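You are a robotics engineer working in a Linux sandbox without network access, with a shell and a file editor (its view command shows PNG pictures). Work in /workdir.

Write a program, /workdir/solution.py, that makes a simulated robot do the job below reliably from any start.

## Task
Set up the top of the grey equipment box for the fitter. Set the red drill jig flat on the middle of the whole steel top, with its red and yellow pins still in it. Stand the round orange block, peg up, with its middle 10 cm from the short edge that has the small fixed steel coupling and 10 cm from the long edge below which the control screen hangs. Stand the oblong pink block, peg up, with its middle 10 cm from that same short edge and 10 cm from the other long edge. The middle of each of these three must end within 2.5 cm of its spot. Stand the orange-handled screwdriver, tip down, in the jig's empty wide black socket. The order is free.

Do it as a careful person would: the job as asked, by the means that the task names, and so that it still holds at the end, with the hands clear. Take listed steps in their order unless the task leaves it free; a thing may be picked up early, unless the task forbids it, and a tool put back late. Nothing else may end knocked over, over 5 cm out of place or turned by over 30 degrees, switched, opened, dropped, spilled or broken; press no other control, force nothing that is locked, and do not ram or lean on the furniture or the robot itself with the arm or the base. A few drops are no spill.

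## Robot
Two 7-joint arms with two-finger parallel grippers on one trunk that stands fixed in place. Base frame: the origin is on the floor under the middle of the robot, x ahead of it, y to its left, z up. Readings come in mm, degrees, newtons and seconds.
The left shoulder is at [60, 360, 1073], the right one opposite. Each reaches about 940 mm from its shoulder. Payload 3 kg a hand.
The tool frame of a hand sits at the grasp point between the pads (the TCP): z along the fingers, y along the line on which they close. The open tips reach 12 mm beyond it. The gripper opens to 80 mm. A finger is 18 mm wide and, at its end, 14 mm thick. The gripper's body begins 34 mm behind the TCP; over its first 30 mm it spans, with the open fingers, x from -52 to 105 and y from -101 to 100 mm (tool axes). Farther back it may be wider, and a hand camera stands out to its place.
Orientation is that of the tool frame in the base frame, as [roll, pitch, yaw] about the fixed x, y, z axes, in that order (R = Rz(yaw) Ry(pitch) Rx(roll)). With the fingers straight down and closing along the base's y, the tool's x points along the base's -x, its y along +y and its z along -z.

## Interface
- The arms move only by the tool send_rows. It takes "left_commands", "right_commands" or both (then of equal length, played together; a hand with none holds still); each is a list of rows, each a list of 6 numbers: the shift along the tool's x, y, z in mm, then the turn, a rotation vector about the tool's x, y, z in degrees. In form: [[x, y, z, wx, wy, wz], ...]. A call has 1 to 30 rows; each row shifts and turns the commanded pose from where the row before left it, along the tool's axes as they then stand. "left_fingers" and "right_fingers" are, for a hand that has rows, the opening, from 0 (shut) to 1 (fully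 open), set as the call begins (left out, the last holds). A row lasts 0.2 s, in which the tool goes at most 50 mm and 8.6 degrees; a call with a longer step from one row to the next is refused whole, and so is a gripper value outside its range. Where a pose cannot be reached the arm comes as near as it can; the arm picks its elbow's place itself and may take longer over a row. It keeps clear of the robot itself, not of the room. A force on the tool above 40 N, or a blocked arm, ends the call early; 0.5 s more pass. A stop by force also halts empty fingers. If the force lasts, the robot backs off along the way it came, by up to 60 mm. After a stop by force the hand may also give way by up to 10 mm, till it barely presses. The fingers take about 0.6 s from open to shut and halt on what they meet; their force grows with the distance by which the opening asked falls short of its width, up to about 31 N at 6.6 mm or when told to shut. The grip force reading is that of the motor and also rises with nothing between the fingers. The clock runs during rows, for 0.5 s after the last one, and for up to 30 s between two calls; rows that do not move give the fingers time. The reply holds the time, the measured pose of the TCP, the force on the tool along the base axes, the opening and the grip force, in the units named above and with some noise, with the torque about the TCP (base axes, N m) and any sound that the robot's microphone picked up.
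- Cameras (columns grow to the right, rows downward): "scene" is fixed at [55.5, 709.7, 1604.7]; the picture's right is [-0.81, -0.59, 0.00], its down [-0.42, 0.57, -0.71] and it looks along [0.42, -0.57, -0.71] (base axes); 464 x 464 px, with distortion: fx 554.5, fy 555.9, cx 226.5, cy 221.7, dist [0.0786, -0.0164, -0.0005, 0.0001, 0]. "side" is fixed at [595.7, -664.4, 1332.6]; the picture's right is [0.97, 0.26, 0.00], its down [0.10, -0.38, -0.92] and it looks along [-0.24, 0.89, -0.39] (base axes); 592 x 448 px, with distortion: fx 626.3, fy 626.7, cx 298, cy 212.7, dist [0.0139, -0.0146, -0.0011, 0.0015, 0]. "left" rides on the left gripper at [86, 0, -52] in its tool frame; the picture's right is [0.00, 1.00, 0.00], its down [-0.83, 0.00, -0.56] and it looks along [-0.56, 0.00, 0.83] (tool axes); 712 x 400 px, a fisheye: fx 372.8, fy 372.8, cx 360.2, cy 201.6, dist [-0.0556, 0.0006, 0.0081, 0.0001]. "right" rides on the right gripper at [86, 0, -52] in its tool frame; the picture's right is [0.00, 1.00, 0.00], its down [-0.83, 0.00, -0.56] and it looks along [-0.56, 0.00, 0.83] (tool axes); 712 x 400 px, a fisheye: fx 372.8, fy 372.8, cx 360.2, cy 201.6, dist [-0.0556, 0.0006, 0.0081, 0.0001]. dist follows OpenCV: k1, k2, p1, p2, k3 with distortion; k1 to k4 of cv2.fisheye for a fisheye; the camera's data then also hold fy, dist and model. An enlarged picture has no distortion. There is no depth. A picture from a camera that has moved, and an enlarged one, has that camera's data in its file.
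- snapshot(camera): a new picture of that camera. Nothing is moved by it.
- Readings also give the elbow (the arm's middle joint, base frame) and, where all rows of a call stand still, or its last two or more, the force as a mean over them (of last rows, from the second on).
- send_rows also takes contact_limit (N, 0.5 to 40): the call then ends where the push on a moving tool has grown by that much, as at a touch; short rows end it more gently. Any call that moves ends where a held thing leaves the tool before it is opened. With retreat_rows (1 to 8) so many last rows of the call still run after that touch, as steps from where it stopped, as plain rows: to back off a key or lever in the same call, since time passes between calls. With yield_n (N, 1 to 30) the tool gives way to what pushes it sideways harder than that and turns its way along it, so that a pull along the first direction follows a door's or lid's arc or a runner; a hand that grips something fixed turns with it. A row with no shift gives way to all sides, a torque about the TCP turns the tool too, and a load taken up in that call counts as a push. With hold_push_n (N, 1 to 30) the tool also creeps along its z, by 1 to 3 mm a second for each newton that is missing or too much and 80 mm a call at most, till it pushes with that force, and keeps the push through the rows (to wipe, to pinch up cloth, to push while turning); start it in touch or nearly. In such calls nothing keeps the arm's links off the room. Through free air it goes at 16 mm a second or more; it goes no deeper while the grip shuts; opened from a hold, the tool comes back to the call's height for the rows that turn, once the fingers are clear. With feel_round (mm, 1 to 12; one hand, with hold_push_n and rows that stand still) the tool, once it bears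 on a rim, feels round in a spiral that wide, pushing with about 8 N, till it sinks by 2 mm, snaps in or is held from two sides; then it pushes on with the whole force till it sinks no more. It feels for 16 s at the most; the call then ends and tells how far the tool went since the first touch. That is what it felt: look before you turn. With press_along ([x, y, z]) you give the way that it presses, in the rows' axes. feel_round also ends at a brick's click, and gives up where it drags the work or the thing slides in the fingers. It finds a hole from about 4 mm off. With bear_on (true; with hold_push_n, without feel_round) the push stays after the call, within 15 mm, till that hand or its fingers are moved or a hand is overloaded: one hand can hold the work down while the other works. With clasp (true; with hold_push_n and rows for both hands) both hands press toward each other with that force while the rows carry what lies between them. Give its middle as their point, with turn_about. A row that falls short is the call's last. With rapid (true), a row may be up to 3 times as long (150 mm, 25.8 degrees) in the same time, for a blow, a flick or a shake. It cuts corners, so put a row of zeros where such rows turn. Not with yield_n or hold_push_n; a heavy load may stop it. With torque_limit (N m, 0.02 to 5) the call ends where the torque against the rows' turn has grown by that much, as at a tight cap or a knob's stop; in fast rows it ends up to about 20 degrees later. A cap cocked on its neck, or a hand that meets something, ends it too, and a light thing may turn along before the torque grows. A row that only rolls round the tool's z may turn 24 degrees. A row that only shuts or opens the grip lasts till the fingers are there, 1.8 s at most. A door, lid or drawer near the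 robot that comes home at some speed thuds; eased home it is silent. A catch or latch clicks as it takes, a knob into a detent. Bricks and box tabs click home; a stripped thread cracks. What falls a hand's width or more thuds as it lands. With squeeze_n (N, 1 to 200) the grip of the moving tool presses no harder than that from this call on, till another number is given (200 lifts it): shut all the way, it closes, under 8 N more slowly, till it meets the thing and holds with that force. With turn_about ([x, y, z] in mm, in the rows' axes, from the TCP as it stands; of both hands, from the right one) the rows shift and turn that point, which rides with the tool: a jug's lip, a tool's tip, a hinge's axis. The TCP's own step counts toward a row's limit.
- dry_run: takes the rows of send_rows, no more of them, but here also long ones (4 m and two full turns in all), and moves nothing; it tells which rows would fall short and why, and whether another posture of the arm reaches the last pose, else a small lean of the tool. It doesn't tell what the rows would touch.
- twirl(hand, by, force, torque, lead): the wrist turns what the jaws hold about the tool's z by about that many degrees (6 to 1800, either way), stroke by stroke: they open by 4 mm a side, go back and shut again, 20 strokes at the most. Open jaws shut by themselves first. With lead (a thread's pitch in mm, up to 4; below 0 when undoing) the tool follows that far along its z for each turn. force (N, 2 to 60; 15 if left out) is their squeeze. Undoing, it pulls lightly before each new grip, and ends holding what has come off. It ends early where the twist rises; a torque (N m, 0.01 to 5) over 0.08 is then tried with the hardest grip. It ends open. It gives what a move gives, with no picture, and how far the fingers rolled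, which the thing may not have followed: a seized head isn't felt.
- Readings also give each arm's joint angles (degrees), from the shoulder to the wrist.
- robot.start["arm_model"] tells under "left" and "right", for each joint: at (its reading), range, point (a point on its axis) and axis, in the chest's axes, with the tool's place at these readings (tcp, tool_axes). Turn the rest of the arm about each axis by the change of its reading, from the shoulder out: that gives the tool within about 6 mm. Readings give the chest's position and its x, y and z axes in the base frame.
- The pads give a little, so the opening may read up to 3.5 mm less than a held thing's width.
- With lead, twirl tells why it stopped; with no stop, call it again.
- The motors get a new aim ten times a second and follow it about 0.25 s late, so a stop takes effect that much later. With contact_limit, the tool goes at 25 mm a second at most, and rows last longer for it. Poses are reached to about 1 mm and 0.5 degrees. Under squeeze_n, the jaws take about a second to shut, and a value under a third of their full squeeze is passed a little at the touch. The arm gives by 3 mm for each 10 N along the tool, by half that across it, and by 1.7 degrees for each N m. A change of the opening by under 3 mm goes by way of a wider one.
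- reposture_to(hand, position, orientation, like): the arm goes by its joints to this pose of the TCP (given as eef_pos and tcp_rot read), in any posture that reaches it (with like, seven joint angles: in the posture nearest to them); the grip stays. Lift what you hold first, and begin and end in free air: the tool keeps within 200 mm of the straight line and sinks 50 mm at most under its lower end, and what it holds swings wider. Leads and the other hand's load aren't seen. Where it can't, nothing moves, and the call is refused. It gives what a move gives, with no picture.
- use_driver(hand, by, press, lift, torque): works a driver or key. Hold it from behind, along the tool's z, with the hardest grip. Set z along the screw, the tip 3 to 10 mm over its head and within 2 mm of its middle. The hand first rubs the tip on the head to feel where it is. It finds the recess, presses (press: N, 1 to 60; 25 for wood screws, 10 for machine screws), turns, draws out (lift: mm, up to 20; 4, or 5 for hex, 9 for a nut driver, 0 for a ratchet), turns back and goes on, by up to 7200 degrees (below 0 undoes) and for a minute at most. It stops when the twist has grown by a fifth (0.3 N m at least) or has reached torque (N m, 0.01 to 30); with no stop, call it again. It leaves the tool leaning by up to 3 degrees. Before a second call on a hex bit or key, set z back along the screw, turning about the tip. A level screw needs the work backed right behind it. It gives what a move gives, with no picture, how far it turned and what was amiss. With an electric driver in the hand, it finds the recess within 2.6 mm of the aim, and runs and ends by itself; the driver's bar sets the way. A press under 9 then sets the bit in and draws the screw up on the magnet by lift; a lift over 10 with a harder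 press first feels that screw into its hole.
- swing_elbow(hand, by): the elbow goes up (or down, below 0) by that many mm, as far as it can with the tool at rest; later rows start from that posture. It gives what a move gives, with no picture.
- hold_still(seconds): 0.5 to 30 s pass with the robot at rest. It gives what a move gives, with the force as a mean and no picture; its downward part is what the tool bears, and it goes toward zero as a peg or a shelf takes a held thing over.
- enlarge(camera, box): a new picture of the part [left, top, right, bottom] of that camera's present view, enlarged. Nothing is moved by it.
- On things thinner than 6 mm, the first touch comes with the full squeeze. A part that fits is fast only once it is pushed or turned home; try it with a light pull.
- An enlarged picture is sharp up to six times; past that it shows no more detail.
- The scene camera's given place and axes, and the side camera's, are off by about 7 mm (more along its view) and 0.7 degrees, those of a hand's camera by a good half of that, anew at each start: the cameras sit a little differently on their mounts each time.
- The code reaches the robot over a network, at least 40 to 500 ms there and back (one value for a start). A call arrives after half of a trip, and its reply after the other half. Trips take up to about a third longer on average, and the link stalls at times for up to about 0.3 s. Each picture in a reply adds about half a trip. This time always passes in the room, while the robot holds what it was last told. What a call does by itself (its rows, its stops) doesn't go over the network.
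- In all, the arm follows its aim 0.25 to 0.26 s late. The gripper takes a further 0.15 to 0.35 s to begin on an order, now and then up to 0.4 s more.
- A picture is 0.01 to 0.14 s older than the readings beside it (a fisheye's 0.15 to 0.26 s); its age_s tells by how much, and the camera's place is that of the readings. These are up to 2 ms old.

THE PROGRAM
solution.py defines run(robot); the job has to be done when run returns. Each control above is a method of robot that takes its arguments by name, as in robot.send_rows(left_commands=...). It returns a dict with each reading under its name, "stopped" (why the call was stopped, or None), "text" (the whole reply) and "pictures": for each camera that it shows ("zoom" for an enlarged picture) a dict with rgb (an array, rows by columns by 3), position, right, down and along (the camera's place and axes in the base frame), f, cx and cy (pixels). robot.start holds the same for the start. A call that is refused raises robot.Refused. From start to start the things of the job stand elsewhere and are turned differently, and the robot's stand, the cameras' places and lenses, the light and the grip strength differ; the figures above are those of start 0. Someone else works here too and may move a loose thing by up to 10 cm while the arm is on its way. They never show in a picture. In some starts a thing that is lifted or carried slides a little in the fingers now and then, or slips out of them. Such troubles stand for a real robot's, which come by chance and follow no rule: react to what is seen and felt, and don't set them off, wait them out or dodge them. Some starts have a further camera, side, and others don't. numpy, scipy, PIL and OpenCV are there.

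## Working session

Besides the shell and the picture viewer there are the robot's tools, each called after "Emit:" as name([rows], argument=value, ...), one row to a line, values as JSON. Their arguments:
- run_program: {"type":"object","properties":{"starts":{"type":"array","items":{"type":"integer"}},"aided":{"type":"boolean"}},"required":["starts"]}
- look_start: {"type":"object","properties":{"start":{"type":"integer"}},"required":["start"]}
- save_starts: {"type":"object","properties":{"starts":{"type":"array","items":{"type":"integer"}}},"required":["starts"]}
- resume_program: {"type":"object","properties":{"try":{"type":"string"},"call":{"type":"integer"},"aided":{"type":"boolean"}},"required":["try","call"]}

Start 0 reads:
clock: 0.0
left_eef_pos: [523.5, 420.1, 1193.9]
left_tcp_rot: [180.0, 0.0, -180.0]
left_ft_force: [-0.1, 0.0, -0.4]
left_torque: [0.02, -0.01, 0.0]
left_width: 80.1
left_gripper_force: 0.1
left_joint angles: [-7.5, -17.0, 0.1, 118.9, 0.0, 78.1, -7.4]
left_elbow: [47.0, 357.7, 1398.4]
right_eef_pos: [484.2, -27.8, 1210.9]
right_tcp_rot: [-180.0, 0.0, 180.0]
right_ft_force: [0.8, -0.4, -0.3]
right_torque: [-0.02, 0.0, 0.03]
right_width: 80.1
right_gripper_force: 0.0
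right_joint angles: [32.2, -4.3, 5.6, 102.9, 0.4, 81.3, 37.7]
right_elbow: [103.7, -321.9, 1391.5]
chest position: [0.1, -0.1, 1072.9]
chest axes: [[1.0, 0.0, 0.0], [0.0, 1.0, 0.0], [0.0, 0.0, 1.0]]
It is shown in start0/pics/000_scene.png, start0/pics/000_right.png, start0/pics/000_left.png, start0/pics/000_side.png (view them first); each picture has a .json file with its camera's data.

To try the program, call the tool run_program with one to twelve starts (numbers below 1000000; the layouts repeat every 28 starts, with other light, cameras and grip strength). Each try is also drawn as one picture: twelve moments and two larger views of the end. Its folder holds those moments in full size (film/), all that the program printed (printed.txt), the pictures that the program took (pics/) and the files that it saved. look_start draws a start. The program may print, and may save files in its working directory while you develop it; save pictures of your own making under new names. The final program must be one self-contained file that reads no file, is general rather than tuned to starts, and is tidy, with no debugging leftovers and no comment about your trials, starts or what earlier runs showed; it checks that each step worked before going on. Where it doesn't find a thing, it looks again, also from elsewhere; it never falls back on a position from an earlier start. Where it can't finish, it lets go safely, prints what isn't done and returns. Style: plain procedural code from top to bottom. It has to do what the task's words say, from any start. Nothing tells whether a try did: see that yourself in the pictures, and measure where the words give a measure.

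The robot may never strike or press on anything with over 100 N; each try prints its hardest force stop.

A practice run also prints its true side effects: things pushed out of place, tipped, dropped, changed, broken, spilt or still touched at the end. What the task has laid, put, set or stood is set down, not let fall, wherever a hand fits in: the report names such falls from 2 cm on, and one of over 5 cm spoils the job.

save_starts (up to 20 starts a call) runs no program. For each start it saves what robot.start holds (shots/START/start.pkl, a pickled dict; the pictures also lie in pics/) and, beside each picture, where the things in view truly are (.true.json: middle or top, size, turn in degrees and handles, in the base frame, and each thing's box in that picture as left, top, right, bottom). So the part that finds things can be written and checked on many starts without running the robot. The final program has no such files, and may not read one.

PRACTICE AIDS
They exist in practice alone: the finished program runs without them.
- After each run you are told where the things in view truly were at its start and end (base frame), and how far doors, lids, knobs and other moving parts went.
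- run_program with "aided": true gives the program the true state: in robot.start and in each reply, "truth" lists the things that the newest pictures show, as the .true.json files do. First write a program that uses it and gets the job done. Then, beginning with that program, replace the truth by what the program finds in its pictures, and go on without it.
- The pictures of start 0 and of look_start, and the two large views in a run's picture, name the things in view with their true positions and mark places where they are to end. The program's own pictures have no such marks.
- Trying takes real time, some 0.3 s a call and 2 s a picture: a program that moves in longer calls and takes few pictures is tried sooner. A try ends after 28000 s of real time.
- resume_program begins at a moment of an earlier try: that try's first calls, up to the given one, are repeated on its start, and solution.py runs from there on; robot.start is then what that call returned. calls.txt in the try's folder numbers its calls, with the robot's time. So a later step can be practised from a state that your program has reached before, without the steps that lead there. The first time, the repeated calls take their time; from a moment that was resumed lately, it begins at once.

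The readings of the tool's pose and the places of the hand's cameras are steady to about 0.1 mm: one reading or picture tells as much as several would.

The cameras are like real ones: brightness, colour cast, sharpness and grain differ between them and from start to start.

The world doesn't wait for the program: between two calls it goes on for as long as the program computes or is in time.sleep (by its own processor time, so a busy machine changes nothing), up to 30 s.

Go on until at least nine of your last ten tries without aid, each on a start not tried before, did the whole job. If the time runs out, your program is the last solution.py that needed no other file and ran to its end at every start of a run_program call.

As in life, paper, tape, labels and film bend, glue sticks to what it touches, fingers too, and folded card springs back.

```bash
cd /workdir; ls -laR . | head -50; cat start0/pics/*.json; nproc; free -g; python3 -c "import cv2, scipy, numpy; print(cv2.__version__, scipy.__version__, numpy.__version__)"
```

```text
.:
total 16
drwxr-xr-x  4 agent agent 4096 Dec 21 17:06 .
drwxr-xr-x 22 root  root  4096 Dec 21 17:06 ..
drwxr-xr-x  2 agent agent 4096 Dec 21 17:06 pics
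drwxr-xr-x  3 agent agent 4096 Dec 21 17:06 start0

./pics:
total 8
drwxr-xr-x 2 agent agent 4096 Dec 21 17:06 .
drwxr-xr-x 4 agent agent 4096 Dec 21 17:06 ..

./start0:
total 12
drwxr-xr-x 3 agent agent 4096 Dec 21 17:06 .
drwxr-xr-x 4 agent agent 4096 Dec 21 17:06 ..
drwxr-xr-x 2 agent agent 4096 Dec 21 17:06 pics

./start0/pics:
total 1416
drwxr-xr-x 2 agent agent   4096 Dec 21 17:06 .
drwxr-xr-x 3 agent agent   4096 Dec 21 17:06 ..
-rw-r--r-- 1 agent agent    270 Jan  1  1970 000_left.json
-rw-r--r-- 1 agent agent 377277 Jan  1  1970 000_left.png
-rw-r--r-- 1 agent agent    268 Jan  1  1970 000_right.json
-rw-r--r-- 1 agent agent 356468 Jan  1  1970 000_right.png
-rw-r--r-- 1 agent agent    273 Jan  1  1970 000_scene.json
-rw-r--r-- 1 agent agent 314100 Jan  1  1970 000_scene.png
-rw-r--r-- 1 agent agent    274 Jan  1  1970 000_side.json
-rw-r--r-- 1 agent agent 366039 Jan  1  1970 000_side.png
{"position": [438.1, 419.8, 1246.4], "right": [0.001, 1.0, -0.0008], "down": [0.8272, -0.0004, 0.5618], "along": [0.5618, -0.0012, -0.8272], "f": 372.8, "cx": 360.2, "cy": 201.6, "fy": 372.8, "dist": [-0.0556, 0.0006, 0.0081, 0.0001], "model": "fisheye", "age_s": 0.209}{"position": [397.6, -27.5, 1262.7], "right": [0.0007, 1.0, -0.0008], "down": [0.8271, -0.0001, 0.562], "along": [0.562, -0.001, -0.8271], "f": 372.8, "cx": 360.2, "cy": 201.6, "fy": 372.8, "dist": [-0.0556, 0.0006, 0.0081, 0.0001], "model": "fisheye", "age_s": 0.239}{"position": [55.5, 709.7, 1604.7], "right": [-0.8065, -0.5912, 0.0], "down": [-0.418, 0.5702, -0.7072], "along": [0.4181, -0.5704, -0.707], "f": 554.5, "cx": 226.5, "cy": 221.7, "fy": 555.9, "dist": [0.0786, -0.0164, -0.0005, 0.0001, 0], "model": "radial", "age_s": 0.079}{"position": [595.7, -664.4, 1332.6], "right": [0.9667, 0.256, 0.0], "down": [0.0995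, -0.3757, -0.9214], "along": [-0.2359, 0.8907, -0.3887], "f": 626.3, "cx": 298.0, "cy": 212.7, "fy": 626.7, "dist": [0.0139, -0.0146, -0.0011, 0.0015, 0], "model": "radial", "age_s": 0.102}2
               total        used        free      shared  buff/cache   available
Mem:               3           0           3           0           0           3
Swap:              0           0           0
4.12.0 1.16.1 2.3.5
```

View /workdir/start0/pics/000_scene.png

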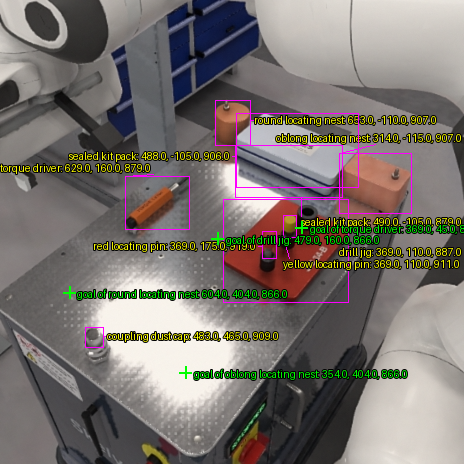

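View /workdir/start0/pics/000_right.png

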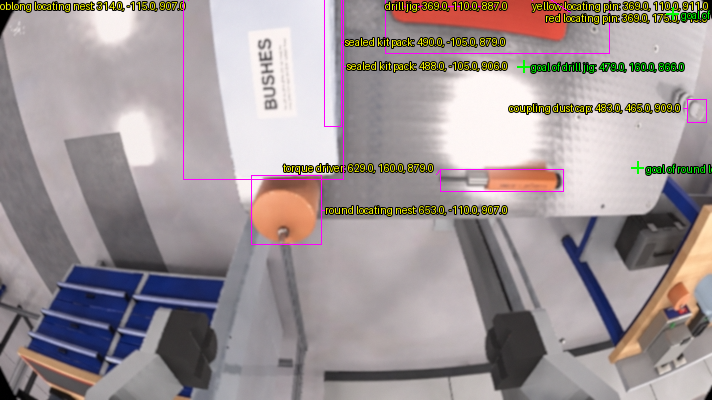

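View /workdir/start0/pics/000_left.png

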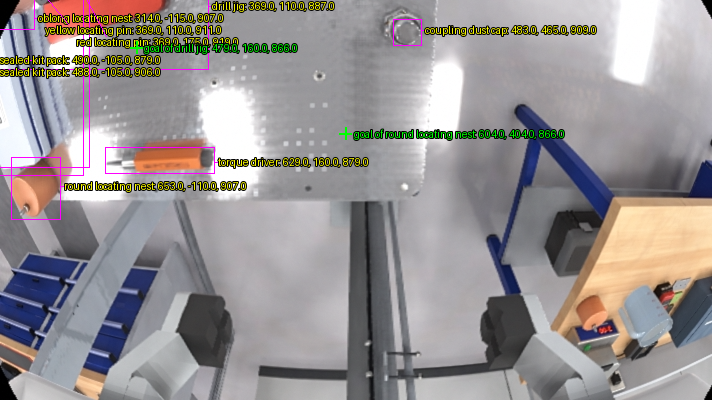

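View /workdir/start0/pics/000_side.png

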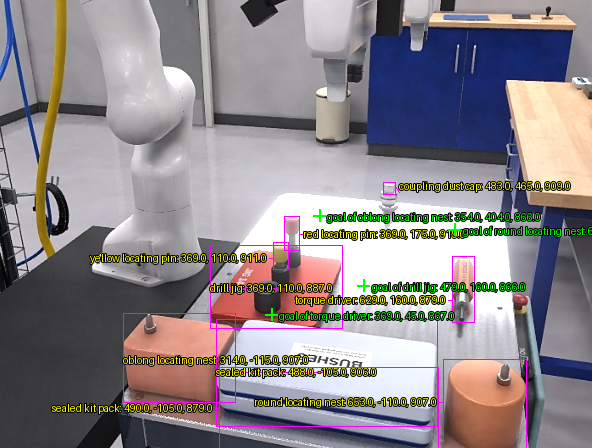

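Emit:
save_starts(starts=[0,1,2,3,4,5,6,7,8,9,10,11,12,13,14,15,16,17,18,19])

```text
shots/0: start.pkl, pics/000_scene.true.json, pics/000_right.true.json, pics/000_left.true.json, pics/000_side.true.json
shots/1: start.pkl, pics/000_scene.true.json, pics/000_right.true.json, pics/000_left.true.json, pics/000_side.true.json
shots/2: start.pkl, pics/000_scene.true.json, pics/000_right.true.json, pics/000_left.true.json, pics/000_side.true.json
shots/3: start.pkl, pics/000_scene.true.json, pics/000_right.true.json, pics/000_left.true.json, pics/000_side.true.json
shots/4: start.pkl, pics/000_scene.true.json, pics/000_right.true.json, pics/000_left.true.json, pics/000_side.true.json
shots/5: start.pkl, pics/000_scene.true.json, pics/000_right.true.json, pics/000_left.true.json, pics/000_side.true.json
shots/6: start.pkl, pics/000_scene.true.json, pics/000_right.true.json, pics/000_left.true.json, pics/000_side.true.json
shots/7: start.pkl, pics/000_scene.true.json, pics/000_right.true.json, pics/000_left.true.json, pics/000_side.true.json
shots/8: start.pkl, pics/000_scene.true.json, pics/000_right.true.json, pics/000_left.true.json, pics/000_side.true.json
shots/9: start.pkl, pics/000_scene.true.json, pics/000_right.true.json, pics/000_left.true.json, pics/000_side.true.json
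shots/10: start.pkl, pics/000_scene.true.json, pics/000_right.true.json, pics/000_left.true.json, pics/000_side.true.json
shots/11: start.pkl, pics/000_scene.true.json, pics/000_right.true.json, pics/000_left.true.json, pics/000_side.true.json
shots/12: start.pkl, pics/000_scene.true.json, pics/000_right.true.json, pics/000_left.true.json, pics/000_side.true.json
shots/13: start.pkl, pics/000_scene.true.json, pics/000_right.true.json, pics/000_left.true.json, pics/000_side.true.json
shots/14: start.pkl, pics/000_scene.true.json, pics/000_right.true.json, pics/000_left.true.json, pics/000_side.true.json
shots/15: start.pkl, pics/000_scene.true.json, pics/000_right.true.json, pics/000_left.true.json, pics/000_side.true.json
shots/16: start.pkl, pics/000_scene.true.json, pics/000_right.true.json, pics/000_left.true.json, pics/000_side.true.json
shots/17: start.pkl, pics/000_scene.true.json, pics/000_right.true.json, pics/000_left.true.json, pics/000_side.true.json
shots/18: start.pkl, pics/000_scene.true.json, pics/000_right.true.json, pics/000_left.true.json, pics/000_side.true.json
shots/19: start.pkl, pics/000_scene.true.json, pics/000_right.true.json, pics/000_left.true.json, pics/000_side.true.json
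```

Emit:
save_starts(starts=[20,21,22,23,24,25,26,27,28,29,30,31,32,33,34,35,36,37,38,39])

```text
shots/20: start.pkl, pics/000_scene.true.json, pics/000_right.true.json, pics/000_left.true.json, pics/000_side.true.json
shots/21: start.pkl, pics/000_scene.true.json, pics/000_right.true.json, pics/000_left.true.json, pics/000_side.true.json
shots/22: start.pkl, pics/000_scene.true.json, pics/000_right.true.json, pics/000_left.true.json, pics/000_side.true.json
shots/23: start.pkl, pics/000_scene.true.json, pics/000_right.true.json, pics/000_left.true.json, pics/000_side.true.json
shots/24: start.pkl, pics/000_scene.true.json, pics/000_right.true.json, pics/000_left.true.json, pics/000_side.true.json
shots/25: start.pkl, pics/000_scene.true.json, pics/000_right.true.json, pics/000_left.true.json, pics/000_side.true.json
shots/26: start.pkl, pics/000_scene.true.json, pics/000_right.true.json, pics/000_left.true.json, pics/000_side.true.json
shots/27: start.pkl, pics/000_scene.true.json, pics/000_right.true.json, pics/000_left.true.json, pics/000_side.true.json
shots/28: start.pkl, pics/000_scene.true.json, pics/000_right.true.json, pics/000_left.true.json, pics/000_side.true.json
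shots/29: start.pkl, pics/000_scene.true.json, pics/000_right.true.json, pics/000_left.true.json, pics/000_side.true.json
shots/30: start.pkl, pics/000_scene.true.json, pics/000_right.true.json, pics/000_left.true.json, pics/000_side.true.json
shots/31: start.pkl, pics/000_scene.true.json, pics/000_right.true.json, pics/000_left.true.json, pics/000_side.true.json
shots/32: start.pkl, pics/000_scene.true.json, pics/000_right.true.json, pics/000_left.true.json, pics/000_side.true.json
shots/33: start.pkl, pics/000_scene.true.json, pics/000_right.true.json, pics/000_left.true.json, pics/000_side.true.json
shots/34: start.pkl, pics/000_scene.true.json, pics/000_right.true.json, pics/000_left.true.json, pics/000_side.true.json
shots/35: start.pkl, pics/000_scene.true.json, pics/000_right.true.json, pics/000_left.true.json, pics/000_side.true.json
shots/36: start.pkl, pics/000_scene.true.json, pics/000_right.true.json, pics/000_left.true.json, pics/000_side.true.json
shots/37: start.pkl, pics/000_scene.true.json, pics/000_right.true.json, pics/000_left.true.json, pics/000_side.true.json
shots/38: start.pkl, pics/000_scene.true.json, pics/000_right.true.json, pics/000_left.true.json, pics/000_side.true.json
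shots/39: start.pkl, pics/000_scene.true.json, pics/000_right.true.json, pics/000_left.true.json, pics/000_side.true.json
```

```bash
cd /workdir; ls shots/0 shots/0/pics; cat shots/0/pics/000_scene.true.json; python3 -c "
import pickle
s=pickle.load(open('shots/0/start.pkl','rb'))
for k,v in s.items():
    if k=='pictures':
        for c,p in v.items(): print(c,{a:(b if a!='rgb' else b.shape) for a,b in p.items()})
    else: print(k,':',v)
"
```

```text
shots/0:
pics
start.pkl

shots/0/pics:
000_left.json
000_left.png
000_left.true.json
000_right.json
000_right.png
000_right.true.json
000_scene.json
000_scene.png
000_scene.true.json
000_side.json
000_side.png
000_side.true.json
{"time_s": 0.0, "things": [{"name": "drill jig", "centre": [369.0, 110.0, 887.0], "size": [148.0, 198.0, 42.0], "yaw": 180.0, "tilt": 0, "foot_top_z": [866.0, 908.0], "box": [223, 199, 348, 302]}, {"name": "equipment box top", "top": [479.0, 210.0, 866.0], "size": [380.0, 400.0], "yaw": -180.0}, {"name": "round locating nest", "centre": [653.0, -110.0, 907.0], "size": [77.0, 77.0, 83.0], "yaw": 180.0, "tilt": 0, "foot_top_z": [866.0, 949.0], "box": [215, 100, 250, 145]}, {"name": "oblong locating nest", "centre": [314.0, -115.0, 907.0], "size": [115.0, 70.0, 83.0], "yaw": -179.0, "tilt": 0, "foot_top_z": [866.0, 949.0], "box": [339, 153, 411, 213]}, {"name": "torque driver", "centre": [629.0, 160.0, 879.0], "size": [30.0, 170.0, 26.0], "yaw": 180.0, "tilt": 0, "foot_top_z": [866.0, 892.0], "box": [125, 176, 189, 229]}, {"name": "jig's bush socket", "top": [369.0, 45.0, 867.0], "size": [23.0, 23.0], "yaw": 180.0}, {"name": "coupling dust cap", "centre": [483.0, 465.0, 909.0], "size": [23.0, 22.0, 17.0], "yaw": -180.0, "tilt": 0, "foot_top_z": [900.0, 917.0], "box": [85, 327, 103, 347]}, {"name":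 "sealed kit pack", "centre": [488.0, -105.0, 906.0], "size": [229.0, 114.0, 26.0], "yaw": -179.0, "tilt": 0, "foot_top_z": [892.0, 919.0], "box": [236, 113, 358, 187]}, {"name": "sealed kit pack", "centre": [490.0, -105.0, 879.0], "size": [229.0, 114.0, 26.0], "yaw": -180.0, "tilt": 0, "foot_top_z": [866.0, 892.0], "box": [235, 145, 342, 197]}, {"name": "yellow locating pin", "centre": [369.0, 110.0, 911.0], "size": [22.0, 21.0, 59.0], "yaw": 180.0, "tilt": 0, "foot_top_z": [882.0, 941.0], "box": [283, 215, 296, 237]}, {"name": "red locating pin", "centre": [369.0, 175.0, 919.0], "size": [22.0, 21.0, 74.0], "yaw": 180.0, "tilt": 0, "foot_top_z": [882.0, 956.0], "box": [262, 231, 276, 258]}]}stopped : None
text : clock: 0.0
left_eef_pos: [523.5, 420.1, 1193.9]
left_tcp_rot: [180.0, 0.0, -180.0]
left_ft_force: [-0.1, 0.0, -0.4]
left_torque: [0.02, -0.01, 0.0]
left_width: 80.1
left_gripper_force: 0.1
left_joint angles: [-7.5, -17.0, 0.1, 118.9, 0.0, 78.1, -7.4]
left_elbow: [47.0, 357.7, 1398.4]
right_eef_pos: [484.2, -27.8, 1210.9]
right_tcp_rot: [-180.0, 0.0, 180.0]
right_ft_force: [0.8, -0.4, -0.3]
right_torque: [-0.02, 0.0, 0.03]
right_width: 80.1
right_gripper_force: 0.0
right_joint angles: [32.2, -4.3, 5.6, 102.9, 0.4, 81.3, 37.7]
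right_elbow: [103.7, -321.9, 1391.5]
chest position: [0.1, -0.1, 1072.9]
chest axes: [[1.0, 0.0, 0.0], [0.0, 1.0, 0.0], [0.0, 0.0, 1.0]]
clock : 0.0
left_eef_pos : [523.5, 420.1, 1193.9]
left_tcp_rot : [180.0, 0.0, -180.0]
left_ft_force : [-0.1, 0.0, -0.4]
left_torque : [0.02, -0.01, 0.0]
left_width : 80.1
left_gripper_force : 0.1
left_joint angles : [-7.5, -17.0, 0.1, 118.9, 0.0, 78.1, -7.4]
left_elbow : [47.0, 357.7, 1398.4]
right_eef_pos : [484.2, -27.8, 1210.9]
right_tcp_rot : [-180.0, 0.0, 180.0]
right_ft_force : [0.8, -0.4, -0.3]
right_torque : [-0.02, 0.0, 0.03]
right_width : 80.1
right_gripper_force : 0.0
right_joint angles : [32.2, -4.3, 5.6, 102.9, 0.4, 81.3, 37.7]
right_elbow : [103.7, -321.9, 1391.5]
chest position : [0.1, -0.1, 1072.9]
chest axes : [[1.0, 0.0, 0.0], [0.0, 1.0, 0.0], [0.0, 0.0, 1.0]]
scene {'position': array([  55.5,  709.7, 1604.7]), 'right': array([-0.8065, -0.5912,  0.    ]), 'down': array([-0.418 ,  0.5702, -0.7072]), 'along': array([ 0.4181, -0.5704, -0.707 ]), 'f': 554.5, 'cx': 226.5, 'cy': 221.7, 'fy': 555.9, 'dist': array([ 0.0786, -0.0164, -0.0005,  0.0001,  0.    ]), 'model': 'radial', 'age_s': 0.079, 'rgb': (464, 464, 3)}
right {'position': array([ 397.6,  -27.5, 1262.7]), 'right': array([ 7.e-04,  1.e+00, -8.e-04]), 'down': array([ 8.271e-01, -1.000e-04,  5.620e-01]), 'along': array([ 0.562 , -0.001 , -0.8271]), 'f': 372.8, 'cx': 360.2, 'cy': 201.6, 'fy': 372.8, 'dist': array([-0.0556,  0.0006,  0.0081,  0.0001]), 'model': 'fisheye', 'age_s': 0.239, 'rgb': (400, 712, 3)}
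left {'position': array([ 438.1,  419.8, 1246.4]), 'right': array([ 1.e-03,  1.e+00, -8.e-04]), 'down': array([ 8.272e-01, -4.000e-04,  5.618e-01]), 'along': array([ 0.5618, -0.0012, -0.8272]), 'f': 372.8, 'cx': 360.2, 'cy': 201.6, 'fy': 372.8, 'dist': array([-0.0556,  0.0006,  0.0081,  0.0001]), 'model': 'fisheye', 'age_s': 0.209, 'rgb': (400, 712, 3)}
side {'position': array([ 595.7, -664.4, 1332.6]), 'right': array([0.9667, 0.256 , 0.    ]), 'down': array([ 0.0995, -0.3757, -0.9214]), 'along': array([-0.2359,  0.8907, -0.3887]), 'f': 626.3, 'cx': 298.0, 'cy': 212.7, 'fy': 626.7, 'dist': array([ 0.0139, -0.0146, -0.0011,  0.0015,  0.    ]), 'model': 'radial', 'age_s': 0.102, 'rgb': (448, 592, 3)}
arm_model : {'left': {'at': [-7.5, -16.98, 0.08, 118.86, 0.02, 78.12, -7.43], 'range': [[-164.0, 164.0], [-99.0, 99.0], [-164.0, 164.0], [6.0, 174.0], [-164.0, 164.0], [-33.0, 179.0], [-209.0, 119.0]], 'point': [[60.0, 360.0, 0.0], [60.0, 360.0, 0.0], [-31.5, 348.0, 302.2], [46.7, 358.1, 326.3], [436.2, 408.8, 328.0], [436.2, 408.8, 328.0], [523.5, 420.2, 221.0]], 'axis': [[0.0, 0.0, -1.0], [-0.1305, 0.9914, 0.0], [0.2896, 0.0381, -0.9564], [-0.1291, 0.9916, 0.0004], [-0.9704, -0.1264, 0.2058], [-0.1292, 0.9916, 0.0], [0.0, 0.0, 1.0]], 'slides': [False, False, False, False, False, False, False], 'tcp': [523.5, 420.2, 121.0], 'tool_axes': [[-1.0, 0.0001, 0.0], [0.0001, 1.0, 0.0], [0.0, 0.0, -1.0]]}, 'right': {'at': [32.17, -4.26, 5.64, 102.9, 0.42, 81.34, 37.74], 'range': [[-164.0, 164.0], [-99.0, 99.0], [-164.0, 164.0], [6.0, 174.0], [-164.0, 164.0], [-33.0, 179.0], [-209.0, 119.0]], 'point': [[60.0, -360.0, 0.0], [60.0, -360.0, 0.0], [40.1, -372.5, 315.1], [105.1, -322.0, 321.2], [414.8, -81.6, 345.0], [414.8, -81.6, 345.0], [484.4, -27.8, 238.0]], 'axis': [[0.0, 0.0, 1.0], [-0.5325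, 0.8465, 0.0], [-0.0629, -0.0396, 0.9972], [-0.6129, 0.7901, -0.0073], [0.7818, 0.6051, -0.1505], [-0.612, 0.7908, 0.0], [0.0, 0.0, -1.0]], 'slides': [False, False, False, False, False, False, False], 'tcp': [484.4, -27.8, 138.0], 'tool_axes': [[-1.0, 0.0, 0.0], [0.0, 1.0, 0.0], [0.0, 0.0, -1.0]]}}
```

```bash
cd /workdir; cat > tools_list.py <<'E'
import json,glob,pickle,os
for i in range(40):
    T={}
    for f in glob.glob(f'shots/{i}/pics/*.true.json'):
        for t in json.load(open(f))['things']:
            T[t['name']+(str(t.get('foot_top_z',[0])[0]) if 'kit' in t['name'] else '')]=t
    s=pickle.load(open(f'shots/{i}/start.pkl','rb'))
    print('---',i,list(s['pictures']),s['left_eef_pos'],s['right_eef_pos'],s['chest position'])
    if i<28 or i==28:
      for n,t in sorted(T.items()):
        print('   ',n[:22].ljust(22),t.get('centre',t.get('top')),t['size'],t['yaw'])
E
python3 tools_list.py | head -150
```

```text
--- 0 ['scene', 'right', 'left', 'side'] [523.5, 420.1, 1193.9] [484.2, -27.8, 1210.9] [0.1, -0.1, 1072.9]
    coupling dust cap      [483.0, 465.0, 909.0] [23.0, 22.0, 17.0] -180.0
    drill jig              [369.0, 110.0, 887.0] [148.0, 198.0, 42.0] 180.0
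    equipment box top      [479.0, 210.0, 866.0] [380.0, 400.0] -180.0
    jig's bush socket      [369.0, 45.0, 867.0] [23.0, 23.0] 180.0
    oblong locating nest   [314.0, -115.0, 907.0] [115.0, 70.0, 83.0] -179.0
    red locating pin       [369.0, 175.0, 919.0] [22.0, 21.0, 74.0] 180.0
    round locating nest    [653.0, -110.0, 907.0] [77.0, 77.0, 83.0] 180.0
    sealed kit pack866.0   [490.0, -105.0, 879.0] [229.0, 114.0, 26.0] -180.0
    sealed kit pack892.0   [488.0, -105.0, 906.0] [229.0, 114.0, 26.0] -179.0
    torque driver          [629.0, 160.0, 879.0] [30.0, 170.0, 26.0] 180.0
    yellow locating pin    [369.0, 110.0, 911.0] [22.0, 21.0, 59.0] 180.0
--- 1 ['scene', 'right', 'left', 'side'] [469.7, 518.5, 1160.3] [525.2, 35.3, 1207.8] [-0.1, -0.2, 1072.8]
    coupling dust cap      [550.0, 38.0, 909.0] [23.0, 22.0, 17.0] 0.0
    drill jig              [664.0, 393.0, 887.0] [148.0, 198.0, 42.0] 0.0
    equipment box top      [554.0, 293.0, 866.0] [380.0, 400.0] 0.0
    jig's bush socket      [664.0, 458.0, 867.0] [23.0, 23.0] 0.0
    oblong locating nest   [719.0, 618.0, 907.0] [115.0, 70.0, 83.0] 1.0Traceback (most recent call last):
  File "/workdir/tools_list.py", line 11, in <module>
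    print('   ',n[:22].ljust(22),t.get('centre',t.get('top')),t['size'],t['yaw'])
                                                              ~^^^^^^^^
KeyError: 'size'
```

```bash
cd /workdir; mkdir -p v; python3 -c "
from PIL import Image
for k in range(2):
  W=Image.new('RGB',(464*4,464*3))
  for i in range(12):
    W.paste(Image.open(f'shots/{i+12*k}/pics/000_scene.png'),((i%4)*464,(i//4)*464))
  W.save(f'v/scenes{k}.png')
"
```

```text
(no output)
```

```bash
cd /workdir; sed -i "s/t\['size'\],t\['yaw'\])/t.get('size'),t.get('yaw'), t if 'size' not in t else '')/" tools_list.py; python3 tools_list.py > v/list.txt; head -60 v/list.txt; grep -E "^---|box top" v/list.txt | cut -c1-130
```

```text
--- 0 ['scene', 'right', 'left', 'side'] [523.5, 420.1, 1193.9] [484.2, -27.8, 1210.9] [0.1, -0.1, 1072.9]
    coupling dust cap      [483.0, 465.0, 909.0] [23.0, 22.0, 17.0] -180.0 
    drill jig              [369.0, 110.0, 887.0] [148.0, 198.0, 42.0] 180.0 
    equipment box top      [479.0, 210.0, 866.0] [380.0, 400.0] -180.0 
    jig's bush socket      [369.0, 45.0, 867.0] [23.0, 23.0] 180.0 
    oblong locating nest   [314.0, -115.0, 907.0] [115.0, 70.0, 83.0] -179.0 
    red locating pin       [369.0, 175.0, 919.0] [22.0, 21.0, 74.0] 180.0 
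    round locating nest    [653.0, -110.0, 907.0] [77.0, 77.0, 83.0] 180.0 
    sealed kit pack866.0   [490.0, -105.0, 879.0] [229.0, 114.0, 26.0] -180.0 
    sealed kit pack892.0   [488.0, -105.0, 906.0] [229.0, 114.0, 26.0] -179.0 
    torque driver          [629.0, 160.0, 879.0] [30.0, 170.0, 26.0] 180.0 
    yellow locating pin    [369.0, 110.0, 911.0] [22.0, 21.0, 59.0] 180.0 
--- 1 ['scene', 'right', 'left', 'side'] [469.7, 518.5, 1160.3] [525.2, 35.3, 1207.8] [-0.1, -0.2, 1072.8]
    coupling dust cap      [550.0, 38.0, 909.0] [23.0, 22.0, 17.0] 0.0 
    drill jig              [664.0, 393.0, 887.0] [148.0, 198.0, 42.0] 0.0 
    equipment box top      [554.0, 293.0, 866.0] [380.0, 400.0] 0.0 
    jig's bush socket      [664.0, 458.0, 867.0] [23.0, 23.0] 0.0 
    oblong locating nest   [719.0, 618.0, 907.0] [115.0, 70.0, 83.0] 1.0 
    pendant power switch   [311.0, 403.0, 795.0] None None {'name': 'pendant power switch', 'centre': [311.0, 403.0, 795.0], 'handles': [[311.0, 403.0, 803.0]], 'moves': 'turns', 'axis': [0.0, 0.0, -1.0], 'pivot': [311.0, 403.0, 785.0], 'now': 90.0, 'shut_open': [0.0, 90.0], 'box': [238, -81, 271, -58]}
    red locating pin       [664.0, 328.0, 919.0] [22.0, 21.0, 74.0] 0.0 
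    round locating nest    [380.0, 613.0, 907.0] [77.0, 77.0, 83.0] 0.0 
    sealed kit pack866.0   [543.0, 608.0, 879.0] [229.0, 114.0, 26.0] 0.0 
    sealed kit pack892.0   [545.0, 608.0, 906.0] [229.0, 114.0, 26.0] 1.0 
    torque driver          [404.0, 343.0, 879.0] [30.0, 170.0, 26.0] 0.0 
    yellow locating pin    [664.0, 393.0, 911.0] [22.0, 21.0, 59.0] 0.0 
--- 2 ['scene', 'right', 'left', 'side'] [570.7, 264.1, 1130.2] [550.6, -190.6, 1136.3] [0.0, -0.1, 1073.1]
    coupling dust cap      [550.0, -278.0, 909.0] [23.0, 22.0, 17.0] 0.0 
    drill jig              [664.0, 77.0, 887.0] [148.0, 198.0, 42.0] 0.0 
    emergency stop button  [687.0, -340.0, 749.0] None None {'name': 'emergency stop button', 'centre': [687.0, -340.0, 749.0], 'handles': [[687.0, -342.0, 749.0]], 'moves': 'slides', 'axis': [0.0, 1.0, 0.0], 'now': 0.0, 'shut_open': [0.0, 6.0]}
    equipment box top      [554.0, -23.0, 866.0] [380.0, 400.0] 0.0 
    jig's bush socket      [664.0, 142.0, 867.0] [23.0, 23.0] 0.0 
    oblong locating nest   [719.0, 302.0, 907.0] [115.0, 70.0, 83.0] 1.0 
    pendant stop button    [311.0, -93.0, 803.0] None None {'name': 'pendant stop button', 'centre': [311.0, -93.0, 803.0], 'handles': [[311.0, -93.0, 805.0]], 'moves': 'slides', 'axis': [0.0, 0.0, -1.0], 'now': 0.0, 'shut_open': [0.0, 5.0], 'box': [58, -109, 78, -93]}
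    red locating pin       [664.0, 12.0, 919.0] [22.0, 21.0, 74.0] 0.0 
    round locating nest    [380.0, 297.0, 907.0] [77.0, 77.0, 83.0] 0.0 
    sealed kit pack866.0   [543.0, 292.0, 879.0] [229.0, 114.0, 26.0] 0.0 
    sealed kit pack892.0   [545.0, 292.0, 906.0] [229.0, 114.0, 26.0] 1.0 
    torque driver          [404.0, 27.0, 879.0] [30.0, 170.0, 26.0] 0.0 
    yellow locating pin    [664.0, 77.0, 911.0] [22.0, 21.0, 59.0] 0.0 
--- 3 ['scene', 'right', 'left', 'side'] [584.8, 259.0, 1192.0] [564.8, -245.9, 1143.8] [-0.1, -0.0, 1073.2]
    coupling dust cap      [500.0, -289.0, 909.0] [23.0, 22.0, 17.0] 0.0 
    drill jig              [614.0, 66.0, 887.0] [148.0, 198.0, 42.0] 0.0 
    emergency stop button  [637.0, -351.0, 749.0] None None {'name': 'emergency stop button', 'centre': [637.0, -351.0, 749.0], 'handles': [[637.0, -353.0, 749.0]], 'moves': 'slides', 'axis': [0.0, 1.0, 0.0], 'now': 0.0, 'shut_open': [0.0, 6.0]}
    equipment box top      [504.0, -34.0, 866.0] [380.0, 400.0] 0.0 
    jig's bush socket      [614.0, 131.0, 867.0] [23.0, 23.0] 0.0 
    oblong locating nest   [669.0, 291.0, 907.0] [115.0, 70.0, 83.0] 1.0 
    red locating pin       [614.0, 1.0, 919.0] [22.0, 21.0, 74.0] 0.0 
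    round locating nest    [330.0, 286.0, 907.0] [77.0, 77.0, 83.0] 0.0 
    sealed kit pack866.0   [493.0, 281.0, 879.0] [229.0, 114.0, 26.0] 0.0 
    sealed kit pack892.0   [495.0, 281.0, 906.0] [229.0, 114.0, 26.0] 1.0 
    torque driver          [354.0, 16.0, 879.0] [30.0, 170.0, 26.0] 0.0 
    yellow locating pin    [614.0, 66.0, 911.0] [22.0, 21.0, 59.0] 0.0 
--- 4 ['scene', 'right', 'left', 'side'] [356.0, 412.2, 1223.5] [534.3, 35.9, 1163.7] [0.2, 0.1, 1073.0]
    coupling dust cap      [550.0, 39.0, 909.0] [23.0, 22.0, 17.0] 0.0 
    drill jig              [664.0, 394.0, 887.0] [148.0, 198.0, 42.0] 0.0 
    emergency stop button  [687.0, -23.0, 749.0] None None {'name': 'emergency stop button', 'centre': [687.0, -23.0, 749.0], 'handles': [[687.0, -25.0, 749.0]], 'moves': 'slides', 'axis': [0.0, 1.0, 0.0], 'now': 0.0, 'shut_open': [0.0, 6.0]}
    equipment box top      [554.0, 294.0, 866.0] [380.0, 400.0] 0.0 
    jig's bush socket      [664.0, 459.0, 867.0] [23.0, 23.0] 0.0 
    oblong locating nest   [719.0, 619.0, 907.0] [115.0, 70.0, 83.0] 1.0 
    pendant power switch   [311.0, 404.0, 795.0] None None {'name': 'pendant power switch', 'centre': [311.0, 404.0, 795.0], 'handles': [[311.0, 404.0, 803.0]], 'moves': 'turns', 'axis': [0.0, 0.0, -1.0], 'pivot': [311.0, 404.0, 785.0], 'now': 90.0, 'shut_open': [0.0, 90.0], 'box': [342, 0, 362, 18]}
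--- 0 ['scene', 'right', 'left', 'side'] [523.5, 420.1, 1193.9] [484.2, -27.8, 1210.9] [0.1, -0.1, 1072.9]
    equipment box top      [479.0, 210.0, 866.0] [380.0, 400.0] -180.0 
--- 1 ['scene', 'right', 'left', 'side'] [469.7, 518.5, 1160.3] [525.2, 35.3, 1207.8] [-0.1, -0.2, 1072.8]
    equipment box top      [554.0, 293.0, 866.0] [380.0, 400.0] 0.0 
--- 2 ['scene', 'right', 'left', 'side'] [570.7, 264.1, 1130.2] [550.6, -190.6, 1136.3] [0.0, -0.1, 1073.1]
    equipment box top      [554.0, -23.0, 866.0] [380.0, 400.0] 0.0 
--- 3 ['scene', 'right', 'left', 'side'] [584.8, 259.0, 1192.0] [564.8, -245.9, 1143.8] [-0.1, -0.0, 1073.2]
    equipment box top      [504.0, -34.0, 866.0] [380.0, 400.0] 0.0 
--- 4 ['scene', 'right', 'left', 'side'] [356.0, 412.2, 1223.5] [534.3, 35.9, 1163.7] [0.2, 0.1, 1073.0]
    equipment box top      [554.0, 294.0, 866.0] [380.0, 400.0] 0.0 
--- 5 ['scene', 'right', 'left', 'side'] [559.2, 294.1, 1207.4] [597.9, -80.3, 1128.4] [0.1, -0.1, 1073.1]
    equipment box top      [618.0, 40.0, 866.0] [380.0, 400.0] 0.0 
--- 6 ['scene', 'right', 'left', 'side'] [309.3, 439.2, 1139.6] [480.2, 68.7, 1184.3] [0.0, 0.0, 1073.0]
    equipment box top      [554.0, 267.0, 866.0] [380.0, 400.0] 0.0 
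--- 7 ['scene', 'right', 'left', 'side'] [464.7, 364.2, 1134.9] [642.5, -140.2, 1219.3] [-0.1, 0.2, 1072.8]
    equipment box top      [489.0, 40.0, 866.0] [380.0, 400.0] 0.0 
--- 8 ['scene', 'right', 'left', 'side'] [412.5, 368.8, 1168.5] [528.7, -37.3, 1163.6] [0.1, -0.1, 1073.1]
    equipment box top      [604.0, 197.0, 866.0] [380.0, 400.0] 0.0 
--- 9 ['scene', 'right', 'left', 'side'] [499.2, 426.1, 1226.3] [508.6, -70.6, 1192.1] [-0.0, 0.2, 1072.9]
    equipment box top      [604.0, 145.0, 866.0] [380.0, 400.0] 0.0 
--- 10 ['scene', 'right', 'left', 'side'] [422.2, 296.1, 1204.1] [594.9, -179.3, 1145.6] [-0.0, 0.0, 1073.0]
    equipment box top      [554.0, 6.0, 866.0] [380.0, 400.0] 0.0 
--- 11 ['scene', 'right', 'left', 'side'] [512.2, 425.7, 1189.9] [552.5, -126.4, 1157.6] [0.0, -0.0, 1073.0]
    equipment box top      [478.0, 40.0, 866.0] [380.0, 400.0] 0.0 
--- 12 ['scene', 'right', 'left', 'side'] [420.1, 510.3, 1211.5] [484.8, 21.6, 1224.8] [-0.1, -0.1, 1073.0]
    equipment box top      [554.0, 166.0, 866.0] [380.0, 400.0] 0.0 
--- 13 ['scene', 'right', 'left', 'side'] [383.3, 356.0, 1134.6] [588.6, -115.7, 1219.2] [0.1, 0.1, 1073.0]
    equipment box top      [554.0, 86.0, 866.0] [380.0, 400.0] 0.0 
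--- 14 ['scene', 'right', 'left', 'side'] [547.5, 390.5, 1169.0] [512.7, -52.8, 1186.7] [-0.0, -0.0, 1072.9]
    equipment box top      [539.0, 40.0, 866.0] [380.0, 400.0] 0.0 
--- 15 ['scene', 'right', 'left', 'side'] [404.4, 325.6, 1130.3] [534.2, -34.7, 1154.5] [-0.1, -0.0, 1073.0]
    equipment box top      [554.0, 120.0, 866.0] [380.0, 400.0] 0.0 
--- 16 ['scene', 'right', 'left', 'side'] [462.1, 446.4, 1153.8] [484.5, 21.6, 1222.0] [-0.1, 0.2, 1073.2]
    equipment box top      [604.0, 176.0, 866.0] [380.0, 400.0] 0.0 
--- 17 ['scene', 'right', 'left', 'side'] [653.6, 209.0, 1192.6] [557.4, -335.9, 1120.9] [0.1, -0.0, 1073.0]
    equipment box top      [604.0, -117.0, 866.0] [380.0, 400.0] 0.0 
--- 18 ['scene', 'right', 'left', 'side'] [534.4, 385.7, 1126.8] [497.8, -143.1, 1127.9] [-0.1, -0.0, 1073.0]
    equipment box top      [689.0, 40.0, 866.0] [380.0, 400.0] 0.0 
--- 19 ['scene', 'right', 'left', 'side'] [463.4, 442.7, 1187.4] [566.2, -36.2, 1142.5] [-0.1, 0.0, 1072.8]
    equipment box top      [604.0, 187.0, 866.0] [380.0, 400.0] 0.0 
--- 20 ['scene', 'right', 'left', 'side'] [458.5, 265.3, 1201.6] [539.7, -150.7, 1159.3] [0.0, -0.1, 1073.0]
    equipment box top      [711.0, 40.0, 866.0] [380.0, 400.0] 0.0 
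--- 21 ['scene', 'right', 'left', 'side'] [510.4, 197.7, 1175.4] [544.5, -319.5, 1220.5] [0.2, 0.0, 1072.9]
    equipment box top      [504.0, -127.0, 866.0] [380.0, 400.0] 0.0 
--- 22 ['scene', 'right', 'left', 'side'] [559.9, 376.5, 1193.3] [546.6, -63.3, 1142.0] [0.1, 0.1, 1072.9]
    equipment box top      [584.0, 40.0, 866.0] [380.0, 400.0] 0.0 
--- 23 ['scene', 'right', 'left', 'side'] [587.7, 313.5, 1208.3] [610.7, -200.6, 1215.8] [0.0, 0.0, 1073.1]
    equipment box top      [752.0, 40.0, 866.0] [380.0, 400.0] 0.0 
--- 24 ['scene', 'right', 'left', 'side'] [358.2, 544.2, 1137.5] [482.1, 56.0, 1226.6] [0.1, -0.1, 1072.9]
    equipment box top      [554.0, 266.0, 866.0] [380.0, 400.0] 0.0 
--- 25 ['scene', 'right', 'left', 'side'] [405.6, 319.4, 1226.8] [634.2, -131.4, 1147.6] [-0.1, -0.0, 1073.2]
    equipment box top      [507.0, 40.0, 866.0] [380.0, 400.0] 0.0 
--- 26 ['scene', 'right', 'left', 'side'] [441.9, 276.4, 1203.7] [517.3, -112.4, 1135.4] [-0.1, -0.1, 1072.9]
    equipment box top      [554.0, -22.0, 866.0] [380.0, 400.0] 0.0 
--- 27 ['scene', 'right', 'left', 'side'] [309.5, 456.4, 1166.1] [483.0, 45.9, 1179.0] [-0.1, 0.1, 1073.0]
    equipment box top      [554.0, 228.0, 866.0] [380.0, 400.0] 0.0 
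--- 28 ['scene', 'right', 'left', 'side'] [568.8, 392.3, 1219.4] [624.8, -77.9, 1172.8] [0.1, 0.0, 1072.9]
    equipment box top      [479.0, 210.0, 866.0] [380.0, 400.0] 180.0 
--- 29 ['scene', 'right', 'left', 'side'] [340.9, 523.9, 1172.0] [552.9, 87.5, 1152.4] [0.0, 0.1, 1073.1]
--- 30 ['scene', 'right', 'left', 'side'] [480.3, 232.7, 1190.6] [496.9, -134.6, 1192.4] [0.1, -0.2, 1073.0]
--- 31 ['scene', 'right', 'left', 'side'] [528.9, 347.1, 1137.1] [557.6, -124.8, 1161.2] [0.1, -0.2, 1072.8]
--- 32 ['scene', 'right', 'left', 'side'] [391.7, 565.2, 1210.5] [484.5, 26.0, 1135.3] [-0.0, -0.1, 1073.2]
--- 33 ['scene', 'right', 'left', 'side'] [507.8, 290.6, 1188.2] [496.0, -159.3, 1175.5] [-0.1, 0.0, 1073.0]
--- 34 ['scene', 'right', 'left', 'side'] [367.3, 492.1, 1130.5] [483.6, 38.9, 1150.5] [0.0, 0.1, 1073.1]
--- 35 ['scene', 'right', 'left', 'side'] [544.5, 372.2, 1139.7] [640.0, -115.6, 1199.2] [-0.2, -0.0, 1072.9]
--- 36 ['scene', 'right', 'left', 'side'] [380.3, 491.8, 1162.8] [580.4, -21.0, 1147.7] [-0.0, 0.0, 1073.0]
--- 37 ['scene', 'right', 'left', 'side'] [466.0, 398.6, 1123.7] [533.8, -47.3, 1183.3] [-0.1, -0.1, 1073.0]
--- 38 ['scene', 'right', 'left', 'side'] [488.7, 264.7, 1209.1] [554.7, -129.6, 1142.5] [-0.1, 0.1, 1073.0]
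--- 39 ['scene', 'right', 'left', 'side'] [426.1, 349.1, 1150.5] [579.4, -49.2, 1140.5] [-0.1, 0.2, 1073.0]
```

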